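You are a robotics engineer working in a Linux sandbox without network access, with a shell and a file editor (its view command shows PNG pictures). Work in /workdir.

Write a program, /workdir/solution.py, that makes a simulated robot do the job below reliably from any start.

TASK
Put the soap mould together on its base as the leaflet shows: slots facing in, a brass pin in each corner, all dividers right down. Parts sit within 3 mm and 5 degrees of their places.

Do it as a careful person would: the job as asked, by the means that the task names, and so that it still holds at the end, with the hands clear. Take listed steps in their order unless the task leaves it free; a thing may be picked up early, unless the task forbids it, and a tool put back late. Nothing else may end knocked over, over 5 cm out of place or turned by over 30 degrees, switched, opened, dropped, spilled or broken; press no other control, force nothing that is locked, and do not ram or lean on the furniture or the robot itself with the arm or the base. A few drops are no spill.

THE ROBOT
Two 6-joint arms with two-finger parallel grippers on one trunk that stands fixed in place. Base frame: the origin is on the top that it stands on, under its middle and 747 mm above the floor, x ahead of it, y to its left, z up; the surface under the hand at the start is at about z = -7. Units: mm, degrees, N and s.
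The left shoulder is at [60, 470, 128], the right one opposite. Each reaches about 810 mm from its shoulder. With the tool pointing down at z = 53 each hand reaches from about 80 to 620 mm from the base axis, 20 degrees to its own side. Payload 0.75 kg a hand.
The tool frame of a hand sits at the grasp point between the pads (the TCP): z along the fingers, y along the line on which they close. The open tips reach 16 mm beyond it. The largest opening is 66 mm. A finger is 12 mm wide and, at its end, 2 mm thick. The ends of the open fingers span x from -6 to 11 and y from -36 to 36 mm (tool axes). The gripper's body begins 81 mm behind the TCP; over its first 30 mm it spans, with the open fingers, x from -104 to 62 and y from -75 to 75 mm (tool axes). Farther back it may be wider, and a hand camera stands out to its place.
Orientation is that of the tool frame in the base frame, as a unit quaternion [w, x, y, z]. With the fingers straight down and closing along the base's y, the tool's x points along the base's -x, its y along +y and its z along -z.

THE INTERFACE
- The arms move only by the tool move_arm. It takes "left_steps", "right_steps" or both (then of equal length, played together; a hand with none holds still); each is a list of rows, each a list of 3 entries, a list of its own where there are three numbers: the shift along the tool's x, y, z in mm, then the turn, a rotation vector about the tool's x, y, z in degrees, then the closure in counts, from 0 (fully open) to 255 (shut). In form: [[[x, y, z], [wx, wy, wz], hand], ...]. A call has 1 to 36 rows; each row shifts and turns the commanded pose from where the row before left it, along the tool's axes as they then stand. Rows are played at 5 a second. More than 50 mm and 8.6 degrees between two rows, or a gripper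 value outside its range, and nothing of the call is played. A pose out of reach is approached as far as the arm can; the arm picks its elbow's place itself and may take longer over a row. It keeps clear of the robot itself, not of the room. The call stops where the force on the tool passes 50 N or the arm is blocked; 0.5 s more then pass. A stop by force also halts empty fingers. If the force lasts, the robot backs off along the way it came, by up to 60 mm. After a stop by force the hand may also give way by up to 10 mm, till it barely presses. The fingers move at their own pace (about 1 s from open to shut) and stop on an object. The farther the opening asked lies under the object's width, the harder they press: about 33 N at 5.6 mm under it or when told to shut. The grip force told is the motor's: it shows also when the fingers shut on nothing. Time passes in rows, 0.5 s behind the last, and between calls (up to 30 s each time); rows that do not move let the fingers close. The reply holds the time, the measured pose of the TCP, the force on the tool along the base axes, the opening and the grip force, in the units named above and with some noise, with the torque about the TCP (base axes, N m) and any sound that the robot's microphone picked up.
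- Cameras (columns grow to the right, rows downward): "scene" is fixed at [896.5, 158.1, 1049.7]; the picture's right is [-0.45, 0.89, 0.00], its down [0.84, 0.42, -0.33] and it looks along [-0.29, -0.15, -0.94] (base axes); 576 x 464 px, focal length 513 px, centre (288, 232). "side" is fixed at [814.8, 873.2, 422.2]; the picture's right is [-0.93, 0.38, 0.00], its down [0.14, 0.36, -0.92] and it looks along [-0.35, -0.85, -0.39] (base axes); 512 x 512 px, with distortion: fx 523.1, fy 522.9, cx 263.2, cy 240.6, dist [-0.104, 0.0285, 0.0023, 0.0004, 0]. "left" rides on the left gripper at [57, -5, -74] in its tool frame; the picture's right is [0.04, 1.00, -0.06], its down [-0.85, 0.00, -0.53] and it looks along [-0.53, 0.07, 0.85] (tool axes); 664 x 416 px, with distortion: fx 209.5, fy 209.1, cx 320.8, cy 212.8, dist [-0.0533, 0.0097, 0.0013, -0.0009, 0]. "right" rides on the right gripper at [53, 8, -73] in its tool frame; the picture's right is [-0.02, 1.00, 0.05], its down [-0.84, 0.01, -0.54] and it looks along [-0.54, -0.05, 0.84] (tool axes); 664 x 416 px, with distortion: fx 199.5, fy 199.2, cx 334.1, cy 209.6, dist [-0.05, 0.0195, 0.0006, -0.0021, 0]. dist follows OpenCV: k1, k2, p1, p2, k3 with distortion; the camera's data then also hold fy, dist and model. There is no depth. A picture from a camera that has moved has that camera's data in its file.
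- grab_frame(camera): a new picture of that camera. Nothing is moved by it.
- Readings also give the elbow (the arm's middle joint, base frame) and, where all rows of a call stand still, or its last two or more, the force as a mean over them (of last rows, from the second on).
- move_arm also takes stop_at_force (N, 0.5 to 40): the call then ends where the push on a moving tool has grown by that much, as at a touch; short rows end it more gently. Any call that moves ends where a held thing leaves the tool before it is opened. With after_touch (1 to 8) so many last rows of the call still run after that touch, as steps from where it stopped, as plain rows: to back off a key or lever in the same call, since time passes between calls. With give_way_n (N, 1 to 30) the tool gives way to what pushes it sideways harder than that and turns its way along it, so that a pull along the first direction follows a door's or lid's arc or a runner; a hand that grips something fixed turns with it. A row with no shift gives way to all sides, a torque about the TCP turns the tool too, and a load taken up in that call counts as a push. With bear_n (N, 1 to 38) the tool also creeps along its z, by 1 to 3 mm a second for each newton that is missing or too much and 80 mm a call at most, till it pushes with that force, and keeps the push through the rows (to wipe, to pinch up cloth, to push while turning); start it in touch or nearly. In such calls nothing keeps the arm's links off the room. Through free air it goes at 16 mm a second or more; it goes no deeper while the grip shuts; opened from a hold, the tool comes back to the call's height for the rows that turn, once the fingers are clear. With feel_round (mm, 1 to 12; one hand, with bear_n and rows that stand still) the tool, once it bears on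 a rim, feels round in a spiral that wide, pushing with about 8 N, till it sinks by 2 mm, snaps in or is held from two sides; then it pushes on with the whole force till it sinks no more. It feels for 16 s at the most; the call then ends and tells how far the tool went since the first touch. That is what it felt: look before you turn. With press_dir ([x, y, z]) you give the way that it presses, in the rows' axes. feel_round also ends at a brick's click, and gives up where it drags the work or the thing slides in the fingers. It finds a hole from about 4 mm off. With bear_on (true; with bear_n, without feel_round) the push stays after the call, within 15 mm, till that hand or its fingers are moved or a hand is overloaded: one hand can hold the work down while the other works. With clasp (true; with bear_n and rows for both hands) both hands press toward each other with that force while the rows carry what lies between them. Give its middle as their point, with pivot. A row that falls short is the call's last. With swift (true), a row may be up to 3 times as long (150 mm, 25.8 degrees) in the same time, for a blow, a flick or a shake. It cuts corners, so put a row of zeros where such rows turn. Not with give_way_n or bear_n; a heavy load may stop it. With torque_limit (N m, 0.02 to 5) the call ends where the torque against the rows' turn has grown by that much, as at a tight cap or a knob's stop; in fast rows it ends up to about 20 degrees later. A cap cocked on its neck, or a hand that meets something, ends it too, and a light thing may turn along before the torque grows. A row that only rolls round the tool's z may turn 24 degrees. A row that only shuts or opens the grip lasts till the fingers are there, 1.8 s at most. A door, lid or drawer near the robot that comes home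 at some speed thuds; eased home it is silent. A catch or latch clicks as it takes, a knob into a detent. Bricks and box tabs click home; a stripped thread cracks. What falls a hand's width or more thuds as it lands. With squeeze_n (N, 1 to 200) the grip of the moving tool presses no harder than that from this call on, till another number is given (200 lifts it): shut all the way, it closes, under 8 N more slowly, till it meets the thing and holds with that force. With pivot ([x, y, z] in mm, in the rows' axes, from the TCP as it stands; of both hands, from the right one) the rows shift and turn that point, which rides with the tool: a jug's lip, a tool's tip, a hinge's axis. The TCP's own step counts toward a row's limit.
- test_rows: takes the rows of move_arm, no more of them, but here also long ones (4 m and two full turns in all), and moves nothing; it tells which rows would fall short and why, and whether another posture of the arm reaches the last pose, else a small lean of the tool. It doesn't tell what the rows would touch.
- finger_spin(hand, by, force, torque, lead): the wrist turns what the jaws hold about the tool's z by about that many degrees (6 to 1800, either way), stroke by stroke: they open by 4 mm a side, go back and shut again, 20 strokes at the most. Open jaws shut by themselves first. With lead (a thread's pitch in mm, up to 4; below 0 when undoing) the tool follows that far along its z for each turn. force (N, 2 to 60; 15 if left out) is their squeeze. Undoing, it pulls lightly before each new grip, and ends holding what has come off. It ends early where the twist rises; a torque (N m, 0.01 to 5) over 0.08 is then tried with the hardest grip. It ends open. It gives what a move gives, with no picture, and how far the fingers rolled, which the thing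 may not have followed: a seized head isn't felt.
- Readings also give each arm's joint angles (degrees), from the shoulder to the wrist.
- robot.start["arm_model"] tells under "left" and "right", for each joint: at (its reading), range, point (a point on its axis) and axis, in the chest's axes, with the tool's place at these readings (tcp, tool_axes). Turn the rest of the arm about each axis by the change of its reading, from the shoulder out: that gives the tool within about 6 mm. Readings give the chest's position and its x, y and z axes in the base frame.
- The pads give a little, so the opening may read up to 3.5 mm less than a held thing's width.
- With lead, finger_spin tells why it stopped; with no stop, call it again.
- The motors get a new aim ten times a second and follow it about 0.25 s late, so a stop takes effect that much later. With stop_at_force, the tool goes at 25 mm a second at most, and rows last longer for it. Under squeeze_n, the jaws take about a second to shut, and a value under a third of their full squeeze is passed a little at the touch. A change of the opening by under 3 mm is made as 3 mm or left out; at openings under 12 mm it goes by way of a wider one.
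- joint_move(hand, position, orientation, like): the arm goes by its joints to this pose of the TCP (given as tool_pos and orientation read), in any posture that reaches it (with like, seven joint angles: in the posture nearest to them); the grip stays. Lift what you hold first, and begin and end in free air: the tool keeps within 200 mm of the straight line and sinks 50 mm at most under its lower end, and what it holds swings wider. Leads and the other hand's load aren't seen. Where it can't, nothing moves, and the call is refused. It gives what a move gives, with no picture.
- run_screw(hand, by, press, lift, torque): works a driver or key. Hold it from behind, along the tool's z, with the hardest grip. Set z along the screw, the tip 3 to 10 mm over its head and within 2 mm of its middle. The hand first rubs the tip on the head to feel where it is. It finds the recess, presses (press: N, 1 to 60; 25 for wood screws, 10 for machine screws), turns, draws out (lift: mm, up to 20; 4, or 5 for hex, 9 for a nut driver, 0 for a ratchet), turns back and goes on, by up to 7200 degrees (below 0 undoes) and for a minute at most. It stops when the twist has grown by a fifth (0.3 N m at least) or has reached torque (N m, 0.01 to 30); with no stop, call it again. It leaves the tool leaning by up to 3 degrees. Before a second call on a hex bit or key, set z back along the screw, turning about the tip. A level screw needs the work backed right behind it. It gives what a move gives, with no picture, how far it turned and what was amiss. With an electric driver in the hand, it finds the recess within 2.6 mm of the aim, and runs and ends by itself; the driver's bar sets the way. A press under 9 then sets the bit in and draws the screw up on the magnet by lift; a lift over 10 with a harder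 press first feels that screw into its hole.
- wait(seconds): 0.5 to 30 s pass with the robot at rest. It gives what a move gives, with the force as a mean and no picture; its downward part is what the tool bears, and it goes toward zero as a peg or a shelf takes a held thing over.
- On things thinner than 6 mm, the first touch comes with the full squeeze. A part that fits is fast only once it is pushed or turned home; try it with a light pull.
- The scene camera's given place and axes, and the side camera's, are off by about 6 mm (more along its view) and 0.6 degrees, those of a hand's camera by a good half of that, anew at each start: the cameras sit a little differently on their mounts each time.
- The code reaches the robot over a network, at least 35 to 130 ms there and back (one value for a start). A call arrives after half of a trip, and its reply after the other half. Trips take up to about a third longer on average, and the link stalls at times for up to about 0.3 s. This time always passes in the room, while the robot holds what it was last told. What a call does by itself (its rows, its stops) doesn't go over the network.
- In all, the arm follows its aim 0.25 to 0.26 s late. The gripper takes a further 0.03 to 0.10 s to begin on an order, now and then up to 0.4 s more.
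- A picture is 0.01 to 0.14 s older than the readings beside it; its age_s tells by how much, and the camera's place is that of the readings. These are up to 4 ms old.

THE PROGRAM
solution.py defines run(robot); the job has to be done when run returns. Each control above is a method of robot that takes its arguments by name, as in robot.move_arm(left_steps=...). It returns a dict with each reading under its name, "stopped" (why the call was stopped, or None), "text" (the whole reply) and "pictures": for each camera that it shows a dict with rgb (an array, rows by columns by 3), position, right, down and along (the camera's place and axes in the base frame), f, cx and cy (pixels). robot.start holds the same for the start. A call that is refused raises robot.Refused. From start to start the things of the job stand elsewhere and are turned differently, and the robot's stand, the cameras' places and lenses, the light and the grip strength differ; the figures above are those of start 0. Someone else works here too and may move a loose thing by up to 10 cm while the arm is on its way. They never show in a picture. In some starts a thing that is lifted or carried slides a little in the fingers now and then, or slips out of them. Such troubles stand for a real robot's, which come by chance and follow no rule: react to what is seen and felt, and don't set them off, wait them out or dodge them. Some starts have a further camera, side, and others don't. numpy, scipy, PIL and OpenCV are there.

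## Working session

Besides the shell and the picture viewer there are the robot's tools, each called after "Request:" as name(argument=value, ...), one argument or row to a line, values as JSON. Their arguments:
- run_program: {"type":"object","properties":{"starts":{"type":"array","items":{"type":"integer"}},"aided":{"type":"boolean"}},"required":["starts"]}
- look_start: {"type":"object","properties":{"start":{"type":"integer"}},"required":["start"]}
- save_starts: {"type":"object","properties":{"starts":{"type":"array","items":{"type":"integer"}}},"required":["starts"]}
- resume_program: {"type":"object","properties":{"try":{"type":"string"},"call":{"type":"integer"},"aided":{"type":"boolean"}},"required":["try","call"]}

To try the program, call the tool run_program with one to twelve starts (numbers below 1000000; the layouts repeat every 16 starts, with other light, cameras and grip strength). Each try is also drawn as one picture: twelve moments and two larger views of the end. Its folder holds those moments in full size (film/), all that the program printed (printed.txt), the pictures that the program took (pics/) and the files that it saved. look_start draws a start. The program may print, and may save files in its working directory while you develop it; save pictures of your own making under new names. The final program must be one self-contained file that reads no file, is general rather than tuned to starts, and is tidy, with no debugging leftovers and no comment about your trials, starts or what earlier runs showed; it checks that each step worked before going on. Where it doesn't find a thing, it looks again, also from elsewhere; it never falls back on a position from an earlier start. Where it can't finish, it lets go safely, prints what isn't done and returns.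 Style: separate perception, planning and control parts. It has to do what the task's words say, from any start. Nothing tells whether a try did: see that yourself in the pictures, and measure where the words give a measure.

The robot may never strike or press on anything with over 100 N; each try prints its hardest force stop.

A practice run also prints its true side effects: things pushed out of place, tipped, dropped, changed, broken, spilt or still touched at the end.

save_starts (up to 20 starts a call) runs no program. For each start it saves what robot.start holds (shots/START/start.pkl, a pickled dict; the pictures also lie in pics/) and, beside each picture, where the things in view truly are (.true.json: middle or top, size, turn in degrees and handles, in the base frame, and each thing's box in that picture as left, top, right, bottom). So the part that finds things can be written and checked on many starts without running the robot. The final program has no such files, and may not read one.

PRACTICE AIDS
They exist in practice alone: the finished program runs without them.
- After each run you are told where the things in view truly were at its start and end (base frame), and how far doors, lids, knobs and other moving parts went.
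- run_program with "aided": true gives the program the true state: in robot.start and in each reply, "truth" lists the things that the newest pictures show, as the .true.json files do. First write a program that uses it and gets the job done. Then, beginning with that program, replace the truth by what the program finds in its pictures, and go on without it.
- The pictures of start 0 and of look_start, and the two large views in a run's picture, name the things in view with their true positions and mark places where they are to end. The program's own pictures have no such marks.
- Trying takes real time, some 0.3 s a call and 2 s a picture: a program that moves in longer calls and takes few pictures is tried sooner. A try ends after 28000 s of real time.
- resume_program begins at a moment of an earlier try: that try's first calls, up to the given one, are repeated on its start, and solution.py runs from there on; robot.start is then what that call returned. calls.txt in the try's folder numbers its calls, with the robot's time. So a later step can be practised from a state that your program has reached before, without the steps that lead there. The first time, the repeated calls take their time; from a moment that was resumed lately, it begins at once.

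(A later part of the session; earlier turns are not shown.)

```bash
cd /workdir; cat src/c_vision.py; cat dev/snap.py
```

```text
# ======================================================================================================
# Perception: fitting the models' edges to pictures
# ======================================================================================================

# Typical colour of each material: on a face that looks up, and on a side.
PALETTE = np.array([[(226, 186, 135), (140, 105, 68)], [(238, 236, 236), (165, 162, 160)],
                    [(78, 104, 136), (44, 58, 76)], [(120, 72, 64), (70, 38, 32)],
                    [(215, 165, 68), (140, 105, 38)], [(42, 32, 26), (42, 32, 26)],
                    [(42, 40, 40), (42, 40, 40)], [(175, 165, 152), (165, 155, 142)],
                    [(185, 155, 110), (185, 155, 110)]], np.float32)


def tone(rgb):
    """Log brightness and two log colour ratios: steps in them do not depend on exposure or cast."""
    log = np.log(np.asarray(rgb, np.float32) + 14)
    return log @ np.array([[1 / 3, 1.8, 0], [1 / 3, -1.8, -1.5], [1 / 3, 0, 1.5]], np.float32)


def likeness(step, expected):
    """How well a tone step across an edge agrees with the expected one, from 0 to 1."""
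    size = np.sqrt((expected ** 2).sum(-1)) + 1e-3
    along = (step * expected).sum(-1) / size
    across = np.maximum((step ** 2).sum(-1) - along ** 2, 0)
    strength = np.clip(along / (0.08 + 0.5 * size), 0, 1)
    return strength ** 2 * np.exp(-across / (2 * (0.06 + 0.42 * np.abs(along)) ** 2))


def lookup(image, pixels):
    if not len(pixels):
        return np.zeros(pixels.shape[:-1] + image.shape[2:], image.dtype)
    flat = np.ascontiguousarray(pixels, np.float32).reshape(len(pixels), -1, 2)
    sample = partial(cv2.remap, image, map2=None, interpolation=cv2.INTER_LINEAR, borderMode=cv2.BORDER_REPLICATE)
    return in_batches(sample, flat, 30000).reshape(pixels.shape[:-1] + image.shape[2:])


class Node:
    """Something with a pose, which may ride on another node and may have a shape."""

    def __init__(self, kind, pose, shape=None, parent=None):
        self.kind, self.shape, self.parent = kind, shape, parent
        self.pose = pose

    @property
    def pose(self):
        return self.local if self.parent is None else self.parent.pose @ self.local

    @pose.setter
    def pose(self, pose):
        self.local = pose if self.parent is None else inverse(self.parent.pose) @ pose

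    @property
    def centre(self):
        return self.pose[:3, 3] if self.shape is None else apply(self.pose, self.shape.centre)

    def ride_on(self, parent):
        pose = self.pose
        self.parent = parent
        self.pose = pose

    def follows(self, other):
        return self is other or (self.parent is not None and self.parent.follows(other))


class Freedom:
    """How far a node may be from where it is believed to be: six spreads, in a frame of choice."""

    def __init__(self, node, spread, axes=None):
        self.node, self.spread = node, np.array(spread, float)
        axes = frame(node.pose[:3, :3], node.centre) if axes is None else axes
        self.offset = inverse(node.pose) @ axes
        self.restart(node.local)

    def restart(self, local):
        self.start = local
        self.set(np.zeros(6))

    def set(self, twist):
        self.twist = twist
        self.node.local = self.start @ self.offset @ from_twist(twist) @ inverse(self.offset)

    def motion(self, points):
        """How the points move with each of the six freedoms."""
        axes = self.node.pose @ self.offset
        directions = axes[:3, :3].T
        swing = np.cross(directions[None], (points - axes[:3, 3])[:, None]) * np.pi / 180
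        return np.concatenate([np.broadcast_to(directions, swing.shape), swing], 1)


def camera_pose(picture):
    axes = np.array([picture['right'], picture['down'], picture['along']], float).T
    return frame(Rotation.from_matrix(axes).as_matrix(), picture['position'])


class View:
    """A picture, its lens and the node of its camera."""

    def __init__(self, picture, camera):
        self.camera, self.arm = camera, None
        self.rgb = cv2.GaussianBlur(np.asarray(picture['rgb'], np.float32), (0, 0), 0.6)
        self.tone = tone(self.rgb)
        self.size = np.array(self.rgb.shape[1::-1])
        self.focal = np.array([picture['f'], picture.get('fy', picture['f'])])
        self.middle = np.array([picture['cx'], picture['cy']]) - 0.5
        self.lens = np.array(picture.get('dist', np.zeros(5)), float)
        self.blind = np.zeros(self.rgb.shape[:2], np.uint8)

    def distort(self, flat):
        k1, k2, p1, p2, k3 = self.lens
        x, y = flat[..., 0], flat[..., 1]
        r = np.minimum(x * x + y * y, 5.0)
        gain = 1 + r * (k1 + r * (k2 + r * k3))
        return np.stack([x * gain + 2 * p1 * x * y + p2 * (r + 2 * x * x),
                         y * gain + 2 * p2 * x * y + p1 * (r + 2 * y * y)], -1) * self.focal + self.middle

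    def project(self, points):
        local = apply(inverse(self.camera.pose), points)
        flat = np.clip(local[..., :2] / np.maximum(local[..., 2:], 1e-3), -5, 5)
        return self.distort(flat)

    def rays(self, pixels):
        flat = (pixels - self.middle) / self.focal
        for _ in range(8):
            flat = flat + (pixels - self.distort(flat)) / self.focal * 0.8
        return unit(np.c_[flat, np.ones(len(flat))] @ self.camera.pose[:3, :3].T)

    def on_level(self, pixels, height):
        rays = self.rays(np.asarray(pixels, float))
        return self.eye + rays * (height - self.eye[2]) / np.minimum(rays[:, 2:], -1e-3)

    def sees(self, pixels):
        inside = ((pixels > 3) & (pixels < self.size - 4)).all(-1)
        index = np.clip(pixels, 0, self.size - 1).astype(int)
        return inside & (self.blind[index[..., 1], index[..., 0]] == 0)

    @property
    def eye(self):
        return self.camera.pose[:3, 3]

    @cached_property
    def segments(self):
        """The ends of the straight edges in brightness and in blueness."""
        planes = self.rgb.mean(2), np.clip(150 + 90 * self.tone[..., 2], 0, 255)
        found = [cv2.createLineSegmentDetector().detect(plane.astype(np.uint8))[0] for plane in planes]
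        ends = np.vstack([np.zeros((0, 2, 2))] + [f.reshape(-1, 2, 2) for f in found if f is not None])
        return ends[self.sees(ends.mean(1)) & (length(ends[:, 1] - ends[:, 0]) > 12)].reshape(-1, 2)


class HandView(View):
    """A picture from a hand's camera, with the state of the arm that took it."""

    def __init__(self, picture, arm):
        super().__init__(picture, Node('camera', np.eye(4), parent=arm.root))
        self.arm, self.reading, self.width = arm, arm.reading, arm.width
        self.place()

    def place(self):
        """Puts the camera where the arm's calibration has it, and masks the fingers."""
        tool = self.arm.root.pose @ self.arm.linkage.tool(self.reading + self.arm.offsets)
        self.camera.pose = tool @ self.arm.mount
        self.blind[:] = 0
        for solid in whole_fingers(self.width):
            pixels = self.project(apply(tool, solid.corners))
            cv2.fillConvexPoly(self.blind, cv2.convexHull(pixels.round().astype(np.int32)), 1)
        self.blind = cv2.dilate(self.blind, np.ones((7, 7), np.uint8))


def cast(bodies, eye, rays):
    """Depth, body index, material and face normal of what each ray meets first."""
    depth, index = np.full(len(rays), np.inf), np.full(len(rays), -1)
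    material, normal = np.full(len(rays), TABLE), np.tile(UP, (len(rays), 1))
    for k, body in enumerate(bodies):
        pose = body.pose
        origin = apply(inverse(pose), eye)
        hit, t, stuff, face = body.shape.seen_from(origin).cast(origin, rays @ pose[:3, :3])
        nearer = t < depth[hit]
        hit = hit[nearer]
        depth[hit], index[hit], material[hit] = t[nearer], k, stuff[nearer]
        normal[hit] = face[nearer] @ pose[:3, :3].T
    return depth, index, material, normal


def palette_in(view, bodies):
    """The materials' tones at this picture's exposure, with the table's taken from the picture."""
    grid = np.mgrid[8:view.size[0]:16, 8:view.size[1]:16].reshape(2, -1).T.astype(float)
    grid = grid[view.sees(grid)]
    _, _, material, normal = cast(bodies, view.eye, view.rays(grid))
    seen = lookup(view.rgb, grid)
    known = np.isin(material, (BLUE, RED, WOOD)) & (normal[:, 2] > 0.6)
    gain = np.median(seen[known].sum(1) / PALETTE[material[known], 0].sum(1)) if known.sum() > 10 else 1.0
    colours = np.minimum(PALETTE * np.clip(gain, 0.6, 1.8), 255)
    stands = np.reshape([body.centre for body in bodies if body.kind in THICKNESS], (-1, 1, 3))
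    table = (material == TABLE) & (length(view.on_level(grid, 0) - stands) < 215).any(0)
    if table.sum() > 10:
        colours[TABLE] = 0.95 * np.median(seen[table], 0)
    return tone(colours)


class Outline:
    """Points on the bodies' visible edges in one view, with the tone step expected across each."""

    def __init__(self, view, bodies, wanted=None, spacing=4.0):
        self.view, self.bodies = view, bodies
        found = [self._sample(view, body, k, spacing) for k, body in enumerate(bodies)
                 if wanted is None or body in wanted]
        points, tangents, owner = (np.concatenate(a) for a in zip(*found))
        sight = points - view.eye
        distance = np.linalg.norm(sight, axis=1)
        side = unit(np.cross(sight, tangents)) * distance[:, None] / view.focal[0]
        rays = unit(np.concatenate([sight + k * side for k in (-1.2, 1.2, -0.1, 0.1)]))
        depth, index, material, normal = (a.reshape((4, len(points)) + a.shape[1:])
                                          for a in cast(bodies, view.eye, rays))
        tones = palette_in(view, bodies)
        lit = np.clip(normal[..., 2:], 0, 1)
        shade = tones[material, 0] * lit + tones[material, 1] * (1 - lit)
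        self.shiny = (material[:2] == BRASS).any(0)
        step = (shade[1] - shade[0]) * self.channels
        size = np.linalg.norm(step, axis=1)
        keep = (depth[2:].min(0) > distance - 2.5) & (index[2:] == owner).any(0) & (size > 0.12)
        keep &= ((shade[3] - shade[2]) * step).sum(1) > 0.5 * size ** 2
        self.points, self.side, self.owner, self.step = points, side, owner, step.astype(np.float32)
        self.poses = [body.pose for body in bodies]
        self.restrict(keep)

    @staticmethod
    def _sample(view, body, index, spacing):
        pose = body.pose
        eye = apply(inverse(pose), view.eye)
        points, tangents, first, second = body.shape.seen_from(eye).edge_points
        sight = eye - points
        a, b = (sight * first).sum(1) > 0, (sight * second).sum(1) > 0
        shown = (a ^ b) | (a & ((first * second).sum(1) < 0.85))
        points, tangents = apply(pose, points[shown]), tangents[shown] @ pose[:3, :3].T
        pixels = view.project(points)
        run = length(view.project(points + tangents) - pixels) * view.sees(pixels)
        chosen = np.diff(np.floor(np.cumsum(run) / spacing), prepend=0) > 0
        return points[chosen], tangents[chosen], np.full(chosen.sum(), index)

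    def __len__(self):
        return len(self.points)

    @property
    def channels(self):
        """The tones that count at each point. Brass may be of any brightness, but is always yellow."""
        return np.where(self.shiny[:, None], np.float32([0, 0, 1]), np.float32(1))

    def restrict(self, keep):
        self.points, self.side, self.owner, self.step, self.shiny = (
            a[keep] for a in (self.points, self.side, self.owner, self.step, self.shiny))

    def of(self, body):
        return self.owner == self.bodies.index(body)

    def update(self):
        """Follows the bodies' present poses; gives the points' pixels and the edges' normals there."""
        for k, body in enumerate(self.bodies):
            mine, pose = self.owner == k, body.pose
            self.points[mine] = apply(pose @ inverse(self.poses[k]), self.points[mine])
            self.poses[k] = pose
        pixels = self.view.project(self.points)
        along = np.cross(self.side, unit(self.points - self.view.eye))
        tangent = unit(self.view.project(self.points + along) - pixels)
        return pixels, np.c_[-tangent[:, 1], tangent[:, 0]]

    def flow(self, freedom):
        """Pixels that each point moves for a unit of each of the six freedoms."""
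        moved = np.array([body.follows(freedom.node) for body in self.bodies], float)[self.owner]
        moved -= self.view.camera.follows(freedom.node)
        flow, mine = np.zeros((len(self), 6, 2)), moved != 0
        points = self.points[mine][:, None]
        nudged = points + 0.01 * freedom.motion(self.points[mine]) * moved[mine, None, None]
        flow[mine] = 100 * (self.view.project(nudged) - self.view.project(points))
        return flow

    def candidates(self, reach):
        """For each point, offsets along its normal where the picture has an edge, and their merit."""
        pixels, normals = self.update()
        offsets = np.arange(-reach - 2, reach + 2.1, 0.5)
        line = pixels[:, None] + offsets[:, None] * normals[:, None]
        tangent = (normals[:, ::-1] * [1, -1])[:, None]
        profile = sum(lookup(self.view.rgb, line + k * tangent) for k in (-1, 0, 1)) / 3
        tones = tone(profile) * self.channels[:, None]
        profile[self.shiny] = 100 * tones[self.shiny]
        merit = likeness(tones[:, 7:-1] - tones[:, 1:-7], self.step[:, None])
        slope = np.linalg.norm(profile[:, 2:] - profile[:, :-2], axis=2)
        before, here, after = slope[:, 2:-4], slope[:, 3:-3], slope[:, 4:-2]
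        peak = (here >= before) & (here > after) & (here > 3)
        fine = 0.25 * (before - after) / np.minimum(before - 2 * here + after, -1e-6)
        return offsets[4:-4] + np.where(peak, fine, 0), merit * peak, normals

    def support(self):
        """For each point, how well the picture shows an edge right there."""
        if not len(self):
            return np.zeros(0)
        offsets, merit, _ = self.candidates(2)
        return (np.minimum(merit * 2.5, 1) * np.exp(-(offsets / 1.5) ** 4)).max(1)


def search(outlines, freedom, reach=24, tries=1500):
    """Coarse search, within `reach` pixels, for the pose of one node that suits the pictures best."""
    rng = np.random.default_rng(0)
    cell, half = max(1.0, reach / 16), min(16, int(reach))
    size = 2 * half + 1
    grid = np.mgrid[-half:half + 1, -half:half + 1].reshape(2, -1).T[:, ::-1] * cell
    patches, flows = [], []
    for outline in outlines:
        pixels, normals = outline.update()
        flow = outline.flow(freedom)
        mine = rng.permutation(np.flatnonzero(flow.any((1, 2))))[:360 // len(outlines)]
        if len(mine):
            spots, probe = pixels[mine, None] + grid, normals[mine, None] * (0.5 + cell * 0.7)
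            step = lookup(outline.view.tone, spots + probe) - lookup(outline.view.tone, spots - probe)
            step *= outline.channels[mine, None]
            patches.append(likeness(step, outline.step[mine, None]).reshape(-1, size, size))
            flows.append(flow[mine] / cell)
    if not patches:
        return
    patches, flow = np.concatenate(patches), np.concatenate(flows).astype(np.float32)
    patches[:, [0, -1]] = patches[:, :, [0, -1]] = 0
    first = np.arange(len(flow)) * size * size
    trials = rng.normal(size=(tries, 6)) * freedom.spread
    for blur, shrink in ((2.5, 0.35), (1.6, 0.18), (1.0, 0.1), (0.6, 0.05), (0.5, 0.0)):
        trials[0] = freedom.twist
        smooth = cv2.GaussianBlur(patches.reshape(-1, size), (0, 0), blur).ravel() * (0.6 + blur * 0.7)
        moves = np.tensordot((trials - freedom.twist).astype(np.float32), flow, (1, 1))
        cells = np.clip(moves + half + 0.5, 0, size - 1).astype(np.int32)
        score = smooth[first + cells[..., 1] * size + cells[..., 0]].mean(1)
        score -= 0.003 * ((trials / freedom.spread) ** 2).sum(1)
        best = trials[np.argsort(-score)[:20]]
        jitter = rng.normal(size=(400, 6)) * np.where(rng.random((400, 6)) < 0.1, 1.0, shrink)
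        trials = np.vstack([best[:1], best, np.repeat(best, 20, 0) + jitter * freedom.spread])
    freedom.set(best[0])


def refine(outlines, freedoms, widths=(2.5, 1.8, 1.2, 0.9, 0.7)):
    """Robust least squares on the edges; gives the covariance that remains."""
    spread = np.concatenate([f.spread for f in freedoms])
    information = np.diag(spread ** -2)
    for width in widths:
        twist = np.concatenate([f.twist for f in freedoms])
        rows = []
        for outline in filter(len, outlines):
            offsets, merit, normals = outline.candidates(np.ceil(2.5 * width))
            slopes = np.hstack([np.einsum('nkc,nc->nk', outline.flow(f), normals) for f in freedoms])
            contrast = np.clip(np.linalg.norm(outline.step, axis=1) / 0.8, 0.2, 1)
            rows.append((offsets, merit, slopes, contrast))
        if not rows:
            break
        offsets, merit, slopes, contrast = (np.concatenate(a) for a in zip(*rows))
        change = np.zeros(len(spread))
        for _ in range(4):
            vote = merit * np.exp(-0.5 * ((offsets - (slopes @ change)[:, None]) / width) ** 2)
            pick = np.arange(len(vote)), vote.argmax(1)
            weight = contrast * vote[pick] / (vote[pick] + 0.15) / (1 + width ** 2)
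            information = (slopes.T * weight) @ slopes + np.diag(spread ** -2)
            change = np.linalg.solve(information, slopes.T @ (weight * offsets[pick]) - twist / spread ** 2)
        for freedom, value in zip(freedoms, (twist + change).reshape(-1, 6)):
            freedom.set(value)
    return np.linalg.inv(information)

# load snapshots offline: from snap import *; job,arms,anchors,subject,a,k,calls=restore(path)
import sys,pickle,glob,json,os; sys.path.insert(0,'/workdir/dev')
import lib; from lib import *
np.set_printoptions(precision=1,suppress=True,linewidth=250,floatmode='fixed')
sys._classes=vars(lib)
class U(pickle.Unpickler):
    def persistent_load(s,i): return None
def restore(name):
    o=U(open(name,'rb')).load(); job=o[0] if isinstance(o,tuple) else o; job.world.resize(job.world.scale)
    for a in job.arms: a.tool.shape=hand_shape(round(a.width))
    return o
_idx={}
def picture(run,call,cam=None):
    """the picture that call number `call` (1-based) took"""
    if run not in _idx:
        grabs=[int(l.split()[0]) for l in open(run+'/calls.txt') if 'grab_frame' in l]
        fs=sorted([f for f in glob.glob(run+'/pics/*.png') if not os.path.basename(f).startswith('000_')],key=lambda f:int(os.path.basename(f).split('_')[0]))
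        _idx[run]=dict(zip(grabs[len(grabs)-len(fs):],fs))
    f=_idx[run][call]; d=json.load(open(f[:-4]+'.json')); d['rgb']=cv2.imread(f)[...,::-1].copy(); assert cam is None or cam in f,(f,cam); return d
def replay(run,n):
    job,arms,anchors,subject,a,k,calls=o=restore(f'{run}/s{n:03d}.pkl'); q=iter(range(calls+1,calls+9))
    job.eyes.picture=lambda cam:picture(run,next(q),cam)
    return o
def draw(o,sc=2):
    v=o.view; im=cv2.resize(v.rgb[...,::-1].astype(np.uint8),None,fx=sc,fy=sc,interpolation=cv2.INTER_CUBIC)
    if len(o):
        sp=o.support(); px,_=o.update()
        for p,s in zip(px,sp): cv2.circle(im,tuple(((p+.5)*sc*16-8).astype(int).tolist()),16,(0,255,0) if s>.5 else (255,0,255),-1,cv2.LINE_AA,4)
    return im
def around(im,c,r,sc): 
    im=cv2.copyMakeBorder(im,r*sc,r*sc,r*sc,r*sc,0); x,y=np.clip((np.asarray(c)*sc).astype(int),0,np.array(im.shape[1::-1])-2*r*sc); return im[y:y+2*r*sc,x:x+2*r*sc].copy()
def sheet(ims,cols,out='/workdir/v/a.png'):
    ims=list(ims)
    while len(ims)%cols: ims.append(ims[0]*0)
    cv2.imwrite(out,np.vstack([np.hstack(ims[i:i+cols]) for i in range(0,len(ims),cols)]))
def looks(pattern,runs='016'):
    """(run, n) of the looks that follow log lines matching the pattern"""
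    import re
    for run in sorted(glob.glob(f'/workdir/runs/{runs}_start*')):
        on=False
        for l in open(run+'/log.txt'):
            m=re.search(r' o(\d\d\d) ev',l)
            if m and on: yield run,int(m[1])
            elif not m and '. aim' not in l: on=bool(re.search(pattern,l))
def pic(f): d=json.load(open(f[:-4]+'.json')); d['rgb']=cv2.imread(f)[...,::-1].copy(); return d
def jobs(run): return sorted(glob.glob(f'{run}/job*.pkl'),key=lambda p:int(p.split('job')[-1][:-4]))
def scenes(run): return sorted([f for f in glob.glob(run+'/pics/*scene.png') if '/000_' not in f],key=lambda f:int(os.path.basename(f).split('_')[0]))
```

```bash
cd /workdir; cat src/g_planning.py; sed -n 1,60p src/b_models.py
```

```text
# ======================================================================================================
# Planning: reach, obstacles, routes and viewpoints
# ======================================================================================================

ARM_RADIUS = 35
JOINT_RANGE = np.array([(-150, 150), (-90, 64), (33, 165), (-165, 165), (13, 120), (-168, 168)])


def strain(joints):
    """Zero for an easy posture, rising toward the joints' limits and infinite beyond them."""
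    room = np.minimum(joints - JOINT_RANGE[:, 0], JOINT_RANGE[:, 1] - joints)
    return np.where((room < 0).any(-1), np.inf, (np.clip(1 - room / 12, 0, 1) ** 2).sum(-1))


def reach(arm, tools, lift, terrain):
    """The strain of working at these tool poses and of rising straight from them, with the arm clear of things."""
    low, high = arm.linkage.joints(tools), arm.linkage.joints(shift(z=lift) @ tools)
    costs = np.where(np.abs(high - low).max(-1) < 50, (strain(low) + strain(high)) / 2, np.inf)
    room = terrain.headroom(underside(arm, low[np.isfinite(costs)]), ARM_RADIUS)
    costs[np.isfinite(costs)] += np.where(room < 0, np.inf, np.clip(1 - room / 20, 0, 1))
    return costs


@cache
def hand_points(width):
    """Points on a hand: dense ones on the fingers, sparse ones on the rest."""
    fingers = whole_fingers(width)
    fine, coarse = skin(fingers, 3.0), skin(fingers, 7.0)
    return np.vstack([fine[fine[:, 2] > -14], coarse[coarse[:, 2] <= -14]]), skin(palm_solids(), 16.0)


def underside(arm, joints):
    """Points under the upper arm and the forearm."""
    places = np.stack([f[..., :3, 3] for f in arm.linkage.frames(joints)[1:4]], -2)
    return np.concatenate(np.linspace(places[..., :2, :], places[..., 1:, :], 12)[3:], -2) - ARM_RADIUS * UP


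def slices(corners, count):
    """A solid cut across into so many."""
    return [np.vstack(pair) for pair in itertools.pairwise(np.linspace(*np.split(corners, 2), count + 1))]


class Terrain:
    """How high the obstacles reach over each square millimetre of the table."""

    CORNER, SIZE = np.array([-50, -800]), np.array([950, 1600])
    TRUNK = Node('trunk', np.eye(4), Shape([box((-60, 40), (-200, 200), (0, 900), BLACK)]))

    def __init__(self, table, bodies):
        self.table = table
        self.maps = {0: np.full(self.SIZE[::-1], table, np.float32)}
        solids = [piece for body in (self.TRUNK, *bodies) for corners in body.shape.solids
                  for piece in slices(apply(body.pose, corners), 6 if body.kind == PIN else 1)]
        for corners in sorted(solids, key=lambda c: c[:, 2].max()):
            outline = cv2.convexHull(((corners[:, :2] - self.CORNER) * 16).astype(np.int32))
            cv2.fillConvexPoly(self.maps[0], outline, float(max(corners[:, 2].max(), table)), shift=4)

    def headroom(self, points, margin):
        """The least height of each set of points over the obstacles within a margin of them."""
        if margin not in self.maps:
            disc = cv2.getStructuringElement(cv2.MORPH_ELLIPSE, (2 * margin + 1, 2 * margin + 1))
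            self.maps[margin] = cv2.dilate(self.maps[0], disc)
        cells = np.clip(points[..., :2] - self.CORNER + 0.5, 0, self.SIZE - 1).astype(int)
        return (points[..., 2] - self.maps[margin][cells[..., 1], cells[..., 0]]).min(-1)

    def crowding(self, tools, width, opening):
        """Zero where a hand has room to come down and shut, more where it is tight, infinite where not."""
        fingers, palm = (apply(tools, points) for points in hand_points(round(opening)))
        shut = apply(tools, fingertip_shape(round(width + 2)).corners)
        touching = np.maximum(-self.headroom(fingers, 0), 0)
        blocked = (touching > 3.5) | (self.headroom(shut, 0) < -0.7) | (self.headroom(palm, 7) < 4)
        tight = (touching / 4 + sum(0.4 * (self.headroom(fingers, margin) < -2) for margin in (1, 2, 4))
                 + 0.5 * (self.headroom(palm, 15) < 12))
        return np.where(blocked, np.inf, tight)


def surroundings(world, *ignored):
    return Terrain(world.table, [body for body in world.bodies if body not in ignored])


def swept_points(arm, joints):
    """Points on the arm, its hand and what it holds."""
    points = [p[::3] for p in hand_points(FULL_OPENING)] + [hand_points(0)[0][::9]]
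    if arm.load is not None:
        points.append(apply(arm.load.local, arm.load.shape.edge_points[0][::8]))
    line, sides = underside(arm, joints), ARM_RADIUS * np.array([(0, 0, 0), (1, 0, 0), (-1, 0, 0), (0, 1, 0), (0, -1, 0)])
    return np.concatenate([apply(arm.linkage.tool(joints), np.vstack(points)), *(line + side for side in sides)], -2)


def raised(arm, joints, level):
    """The posture with hand and load above a level, drawn in as far as the arm's length requires."""
    tool = shift(z=max(0, level - swept_points(arm, joints)[:, 2].min())) @ arm.linkage.tool(joints)
    wrist = arm.linkage.wrist(tool)
    excess = max(0, length(wrist[:2]) - np.sqrt(max(595 ** 2 - wrist[2] ** 2, 0)))
    found = arm.linkage.joints(shift(*(-excess * unit(wrist[:2]))) @ tool)
    return np.clip(joints + np.clip(wrap(found - joints), -50, 50), *JOINT_RANGE.T)


def balls(arm, joints):
    """Centres and radii of balls that cover an arm and its hand."""
    frames = arm.linkage.frames(joints)
    forearm = np.moveaxis(np.linspace(frames[2][..., :3, 3], frames[3][..., :3, 3], 7), 0, -2)
    return np.concatenate([apply(frames[5], HAND_BALLS[:, :3]), forearm], -2), np.r_[HAND_BALLS[:, 3], [42] * 7]


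def loaded_balls(arm, joints):
    """Balls that also cover what the hand holds."""
    centres, radii = balls(arm, joints)
    if arm.load is None:
        return centres, radii
    load = apply(arm.linkage.tool(joints) @ arm.load.local, arm.load.shape.edge_points[0][::12])
    return np.concatenate([centres, load], -2), np.r_[radii, [4] * load.shape[-2]]


def gap(first, second):
    """The least distance between two sets of balls."""
    (a, r), (b, s) = first, second
    return (length(a[..., :, None, :] - b[..., None, :, :]) - r[:, None] - s).min((-1, -2))


def route(arm, goal, terrain, other):
    """Postures that lead to a tool pose, over all obstacles and past the other arm's balls; and the room left."""
    start, end = arm.joints, arm.linkage.joints(goal)
    best, most = None, -np.inf
    for level in (0, 120, 160, 200, 250, 310):
        a, b = (raised(arm, joints, terrain.table + level) for joints in (start, end))
        across = np.linspace(a, b, 40)
        whole = np.vstack([np.linspace(start, a, 6), across, np.linspace(b, end, 6)])
        room = min(terrain.headroom(swept_points(arm, across), 15).min(),
                   gap(loaded_balls(arm, whole), other).min() + 5)
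        if room > most + 3:
            best, most = [a, b, end], room
        if room > min(25, 5 + np.abs(end - start).max()):
            break
    return best, most


def parked(arm):
    return move(arm.linkage.shoulder) @ turn('z', 35 * arm.outward) @ shift(260, 0, 70) @ POINTING_DOWN


def overlooks(arm):
    """Poses high over the table, for looking before anything on it is known."""
    return move(arm.linkage.shoulder) @ turn('z', np.array([-15, -55]) * arm.outward) @ shift(300, 0, 215) @ POINTING_DOWN


def viewpoints(arm, target, terrain, distances, slants, dip=22):
    """Tool poses, well clear of everything, whose camera sees a target above the fingertips."""
    distance, slant, bearing, roll = combinations(distances, slants, np.arange(0, 360, 20), np.arange(0, 360, 30))
    cameras = (move(target) @ turn('z', bearing) @ turn('y', slant) @ shift(z=distance) @ turn('z', roll)
               @ POINTING_DOWN @ turn('x', -dip))
    tools = cameras @ inverse(arm.mount)
    joints = arm.linkage.joints(tools)
    sight = np.moveaxis(np.linspace(target, cameras[:, :3, 3], 16), 0, 1)
    easy = (strain(joints) < 0.6) & (terrain.headroom(sight[:, 7:], 15) > -15)
    tools, joints = tools[easy], joints[easy]
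    return tools[terrain.headroom(swept_points(arm, joints), 25) > 22]


def varied(arm, tools, traits, count):
    """So many of these poses, as unlike in their traits as can be, in a short tour."""
    chosen = [int(length(traits - np.median(traits, 0)).argmin())] if len(tools) else []
    while len(chosen) < min(count, len(tools)):
        chosen.append(int(length(traits[:, None] - traits[chosen]).min(1).argmax()))
    return sorted(tools[chosen], key=lambda tool: arm.linkage.joints(tool)[5] * np.sign(1e-3 - arm.joints[5]))


def calibration_poses(arm, target, terrain, count):
    """Views of a target in postures that differ in every joint."""
    for distance, slants in ((235, (0, 15, 30, 42)), (320, (15, 30, 42, 52))):
        tools = viewpoints(arm, target, terrain, [distance], slants)
        if len(tools) > 6 * count:
            break
    return varied(arm, tools, arm.linkage.joints(tools) * (2, 2, 1.5, 1, 1.5, 0.5), count)


def search_poses(arm, target, terrain, count):
    """Views of a target from several sides, as steep as the arm's reach allows."""
    for distance, slants in ((220, (0, 12, 24)), (240, (12, 24, 36)), (300, (24, 36, 48)), (400, (36, 48, 58))):
        tools = viewpoints(arm, target, terrain, [distance], slants)
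        if len(tools) > 12 * count:
            break
    return varied(arm, tools, np.hstack([(tools @ arm.mount)[:, :3, 3], 20 * tools[:, :3, 1]]), count)


def lookouts(watcher, worker, seat, terrain, bearing):
    """Poses, the best first, for watching a hand fill a seat, at a bearing from the line on which it closes."""
    part = worker.load
    over = seat.pose @ shift(z=ENTRY[part.kind])
    target = apply(over, (0, 0, 12))
    tools = viewpoints(watcher, target, terrain, (150, 190, 240, 300, 380), (30, 42, 54, 66), 14)
    joints, eyes = watcher.linkage.joints(tools), (tools @ watcher.mount)[:, :3, 3]
    working = [loaded_balls(worker, worker.linkage.joints(pose @ inverse(part.local)))
               for pose in (over, seat.pose, over @ shift(z=35))]
    room = np.min([gap(balls(watcher, joints), other) for other in working], 0)
    centres, radii = (a[:len(HAND_BALLS) + 7] for a in working[0])
    sight = apply(over, seat.ends * (1, 1, 0)) - eyes[:, None]
    offsets = centres - eyes[:, None, None]
    along = np.minimum(np.sum(offsets * unit(sight)[:, :, None], -1), length(sight)[..., None])
    hidden = (length(offsets - along[..., None] * unit(sight)[:, :, None]) < radii + 8).any(-1).mean(-1)
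    askew = angle_between((eyes - target)[:, :2], worker.tool.pose[:2, 1]) - bearing
    costs = (length(eyes - target) / 110 + 1.6 * np.sin(np.radians(askew)) ** 2 + 3 * hidden + strain(joints)
             + ((angle_between(eyes - target, UP) - 55) / 30) ** 2 + np.abs(joints[:, 5] - watcher.joints[5]) / 400)
    return [tools[k] for k in np.argsort(costs) if room[k] > 35]

# ======================================================================================================
# Models: the mould's parts at their nominal size, the hand and the arm
# ======================================================================================================

BASE, WALL_BOARD, PIN_BOARD, LEAFLET = 'base', 'wall board', 'pin board', 'leaflet'
LONG_WALL, SHORT_WALL, PIN = 'long wall', 'short wall', 'pin'
LONG_DIVIDER, CROSS_DIVIDER = 'long divider', 'cross divider'
WALLS, DIVIDERS = (LONG_WALL, SHORT_WALL), (LONG_DIVIDER, CROSS_DIVIDER)

# A part's frame lies under its middle, x along it and z up; a wall's slots face +y.
# The frames of the base and the boards lie on the face that the walls stand on.
THICKNESS = {BASE: 32.7, WALL_BOARD: 12.0, PIN_BOARD: 12.0, LEAFLET: 0.0}
SLOTS = 45.2 * np.array([-1.5, -0.5, 0.5, 1.5])
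WALL_TOP, LUG_TOP, LINER_TOP = 46.0, 22.5, 5.0
PIN_NECK, PIN_TOP, HEAD_RADIUS = 57.3, 71.0, 9.1
HEAD_MIDDLE = (PIN_NECK + PIN_TOP) / 2
LEAFLET_SLOPE = 63.0
PIN_STOCK = np.array([(95, y, 0.5) for y in (-75, -25, 25, 75)])

# Half the length, half the thickness and the height of each flat part's top face.
SLABS = {LONG_WALL: (112.7, 8, WALL_TOP), SHORT_WALL: (82, 8, WALL_TOP),
         LONG_DIVIDER: (116.2, 2, 40.7), CROSS_DIVIDER: (69.4, 2, 40.5)}

# The places of the parts on the base, as x, y, z and heading, in the leaflet's order.
SEATS = {
    LONG_WALL: [(0, -74, 0.5, 0), (0, 74, 0.5, 180)],
    SHORT_WALL: [(121, 0, 0.8, 90), (-121, 0, 0.8, -90)],
    PIN: [(x, y, WALL_TOP + 1.7 - PIN_NECK, 0) for x in (-121, 121) for y in (-74, 74)],
    LONG_DIVIDER: [(0, 0, LINER_TOP + 0.5, 0)],
    CROSS_DIVIDER: [(x, 0, LINER_TOP + 1, 90) for x in SLOTS],
}

# How far over its place a part first meets what guides it, and the kind of part that this guide is.
ENTRY = {LONG_WALL: 7.3, SHORT_WALL: LUG_TOP, PIN: 55.0, LONG_DIVIDER: 41.0, CROSS_DIVIDER: 40.5}
GUIDE = {LONG_WALL: None, SHORT_WALL: LONG_WALL, PIN: SHORT_WALL, LONG_DIVIDER: SHORT_WALL, CROSS_DIVIDER: LONG_WALL}


def hole(x, y, z):
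    return cone(x, y, (z - 1, z + 0.05), (3.7, 3.7), HOLE, 12)


def comb(half, slots, y, z, mouth, material):
    """The teeth that remain between upright slots with flared mouths."""
    teeth = []
    for a, b in itertools.pairwise([None, *slots, None]):
        left = [(-half, z[1]), (-half, z[0])] if a is None else [
            (a + 4.5, z[1]), (a + 2.6, z[1] - mouth), (a + 2.6, z[0])]
        right = [(half, z[0]), (half, z[1])] if b is None else [
            (b - 2.6, z[0]), (b - 2.6, z[1] - mouth), (b - 4.5, z[1])]
        teeth.append(prism(left + right, 'y', *y, material))
    return teeth


def wall_solids(body, end, slots, lug):
    solids = [box((-body, body), (-8, 4), (0, WALL_TOP), WOOD)] + comb(body, slots, (4, 8), (0, WALL_TOP), 6, WOOD)
    for k in (1, -1):
        solids += [box((k * body, k * end), (-8, 8), lug, WOOD), hole(k * (end - 8), 0, lug[1])]
    return solids
```

```bash
cd /workdir; cat dev/t_loop.py; cat dev/t_walls.py; grep -n "def " src/a_geometry.py | head -50; sed -n 120,211p src/b_models.py
```

```text
from snap import *
for n in (429,458,490,323,351):
    job=restore(f'/workdir/runs/023_start22/job{n}.pkl'); w=job.world
    tr=Transfers(PIN,w,job.arms); arm=job.arms[0]; seats=w.free_seats(PIN)
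    held=replace(arm.grasp,poses=inverse(arm.load.local))[None]
    onward,terrain=tr.remaining(seats)
    for name,g in (('held',held),('nominal',arm.grasp[None])):
        tools=np.array([s.pose for s in seats])[:,None,None]@tr.turns[:,None]@g.poses
        r=reach(arm,tools,tr.lift,terrain)[...,0]; c=terrain.crowding(tools,g.widths[0],g.widths[0]+8)[...,0]
        print(n,name,'seat',tr.seat_costs(arm,g,seats,terrain).min((1,2)),'reach',r.min(1),'crowd',c.min(1),'n',np.isfinite(r+c).sum(1))
    print('  dev',to_twist(inverse(arm.grasp.poses)@held.poses[0]),[s.place[:2] for s in seats])
    for a in job.arms:
        sc=tr.seat_costs(a,tr.grasps,seats,terrain).min((0,1)); i=np.argsort(sc)[:8]; print('  ',a.side,sc[i],np.round(angle_between(tr.grasps.poses[i,:3,2],-UP)))
    k=np.abs(tr.grasps.poses-arm.grasp.poses).sum((1,2)).argmin(); print('  onward nominal',onward[0][k])
from snap import *
part=int(sys.argv[1]); out=[]
import re
L=[]
for run in sorted(glob.glob('/workdir/runs/023_start*')):
    on=None
    for l in open(run+'/log.txt'):
        if ' INSERT ' in l: on='short wall' in l or 'pin' in l or 'long wall' in l; kind=l.split('seat(')[1][:5]; k=0
        m=re.search(r' o(\d\d\d) ev.* rel',l)
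        if m and on:
            k+=1
            if kind!='pin -' and kind!='pin 1' or k==1: L.append((run,int(m[1]),kind))
for run,n,kind in L[part::2]:
    job,arms,anchors,subject,a,k,calls=replay(run,n); keep=[]
    o0=job.eyes.outlines
    def o(*x): keep[:]=o0(*x); return keep[:]
    job.eyes.outlines=o; job.eyes.watch(arms,anchors,subject,*a,**k)
    for b in anchors:
        if b.kind in WALLS:
            sup=[ol.support()[ol.of(b)] for ol in keep]; z=[apply(inverse(b.pose),ol.points[ol.of(b)])[:,2] for ol in keep]
            s=np.concatenate(sup)[np.concatenate(z)>35]
            out.append((run[-2:],n,kind,b.kind,apply(inverse(job.world.base.pose),b.centre)[:2].round(),evidence(keep,b),len(s),s.mean() if len(s) else 1))
pickle.dump(out,open(f'/workdir/v/walls{part}.pkl','wb'))
26:def unit(v):
31:def frame(rotation, origin=(0, 0, 0)):
38:def move(vector):
42:def shift(x=0.0, y=0.0, z=0.0):
46:def turn(axis, degrees):
55:def inverse(pose):
59:def apply(pose, points):
65:def from_twist(twist):
70:def to_twist(pose):
74:def between(start, end, shares):
79:def combinations(*values):
84:def in_batches(function, items, size):
89:def length(v):
93:def angle_between(a, b):
97:def wrap(degrees, period=360.0):
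101:def heading(pose):
105:def align(a, b):
116:    def __init__(self, lower, upper, material):
137:def prism(outline, axis, low, high, material):
144:def box(x, y, z, material):
148:def cone(x, y, z, radii, material, sides=16):
157:    def __init__(self, solids, scale=1.0):
169:    def seen_from(self, eye):
173:    def edge_points(self):
187:    def cast(self, origin, rays):
206:    def distance(self, points):
                       (-92, 0, -112, 28), (0, 0, -145, 44), (0, 0, -195, 44)])


def finger_solids(width, sections):
    """Both fingers, from cross-sections: z, the span in x and the span in y beyond the pad."""
    def ring(side, z, x, y):
        return [(x[i], side * (width / 2 + y[j]), z) for i, j in ((0, 0), (1, 0), (1, 1), (0, 1))]
    return [Solid(ring(side, *a), ring(side, *b), BLACK) for side in (1, -1) for a, b in itertools.pairwise(sections)]


@cache
def fingertip_shape(width):
    """The straight-edged ends of the fingers."""
    return Shape(finger_solids(width, [(FINGERTIP, (-1.5, 8.3), (-0.5, 0.7)), (-40, (-19.6, 19.6), (4, 23.5))]))


def whole_fingers(width):
    return finger_solids(width, [(FINGERTIP, (-1.5, 8.3), (0, 1.5)), (-22, (-14, 16), (2, 16.5)),
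                                 (-36, (-25, 26), (2, 23)), (-50, (-25, 26), (2, 27)), (-81, (-18, 18), (0, 32))])


def palm_solids():
    """The rail, the camera, the bracket across from it and the wrist."""
    rail = [(-20, -75), (20, -75), (33, -40), (33, 40), (20, 75), (-20, 75), (-33, 40), (-33, -40)]
    return [prism(rail, 'z', -106, -81, BLACK),
            prism([(30, -81), (44, -66), (66, -66), (74, -86), (60, -102), (30, -106)], 'y', -20, 20, BLACK),
            prism([(-30, -88), (-104, -93), (-116, -118), (-70, -148), (-30, -140)], 'y', -23, 23, BLACK),
            cone(0, 0, (-225, -100), (42, 42), BLACK, 8)]


@cache
def hand_shape(width):
    return Shape(whole_fingers(width) + palm_solids())


def skin(solids, spacing):
    """Points spread over the faces of convex solids."""
    points = []
    for solid in solids:
        lower, upper = np.split(solid.corners, 2)
        hubs = [np.broadcast_to(ring.mean(0), ring.shape) for ring in (lower, upper)]
        for a, b in itertools.pairwise([hubs[0], lower, upper, hubs[1]]):
            for ring in np.linspace(a, b, int(2 * length(b - a).max() / spacing) + 2):
                points += [np.linspace(p, q, int(2 * length(q - p) / spacing) + 2)
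                           for p, q in zip(ring, np.roll(ring, 1, 0))]
    points = np.vstack([solid.corners for solid in solids] + points)
    return points[np.unique(np.floor(points / spacing), axis=0, return_index=True)[1]]


class Linkage:
    """The kinematics of one arm."""

    UPPER_ARM, FOREARM, HAND, CRANK = 305.9, 300.0, 199.7, 11.3

    def __init__(self, shoulder):
        self.shoulder = np.asarray(shoulder, float)

    def frames(self, joints):
        """The frames behind the six joints; the last is the tool's."""
        q = np.moveaxis(joints, -1, 0)
        links = [move(self.shoulder) @ turn('z', q[0]), turn('y', q[1] + self.CRANK),
                 shift(z=self.UPPER_ARM) @ turn('y', q[2] - self.CRANK), shift(z=self.FOREARM) @ turn('z', q[3]),
                 turn('y', q[4]), turn('z', q[5]) @ shift(z=self.HAND)]
        return list(itertools.accumulate(links, np.matmul))

    def tool(self, joints):
        return self.frames(joints)[-1]

    def jacobian(self, joints):
        """The tool's shift and turn for one degree of each joint."""
        frames = np.array(self.frames(joints))
        axes = frames[np.arange(6), :3, [2, 1, 1, 2, 1, 2]]
        return np.hstack([np.radians(np.cross(axes, frames[-1, :3, 3] - frames[:, :3, 3])), axes]).T

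    def wrist(self, tool):
        """Where the wrist is, seen from the shoulder."""
        return tool[..., :3, 3] - self.HAND * tool[..., :3, 2] - self.shoulder

    def joints(self, tool):
        """The joint angles for a tool pose; out of reach, the arm comes out straight."""
        x, y, z = np.moveaxis(self.wrist(tool), -1, 0)
        a, b = self.UPPER_ARM, self.FOREARM
        swing = np.arctan2(y, x)
        bend = np.arccos(np.clip((x * x + y * y + z * z - a * a - b * b) / (2 * a * b), -1, 1))
        lean = np.arctan2(np.hypot(x, y), z) - np.arctan2(b * np.sin(bend), a + b * np.cos(bend))
        cs, ss, cp, sp = (f(angle)[..., None] for angle in (swing, lean + bend) for f in (np.cos, np.sin))
        outward = cs * tool[..., 0, :3] + ss * tool[..., 1, :3]
        across = cs * tool[..., 1, :3] - ss * tool[..., 0, :3]
        under, along = cp * outward - sp * tool[..., 2, :3], sp * outward + cp * tool[..., 2, :3]
        angles = [swing, lean, bend, np.arctan2(across[..., 2], under[..., 2]),
                  np.arccos(np.clip(along[..., 2], -1, 1)), np.arctan2(along[..., 1], -along[..., 0])]
        return np.degrees(np.stack(angles, -1)) + [0, -self.CRANK, self.CRANK, 0, 0, 0]
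```

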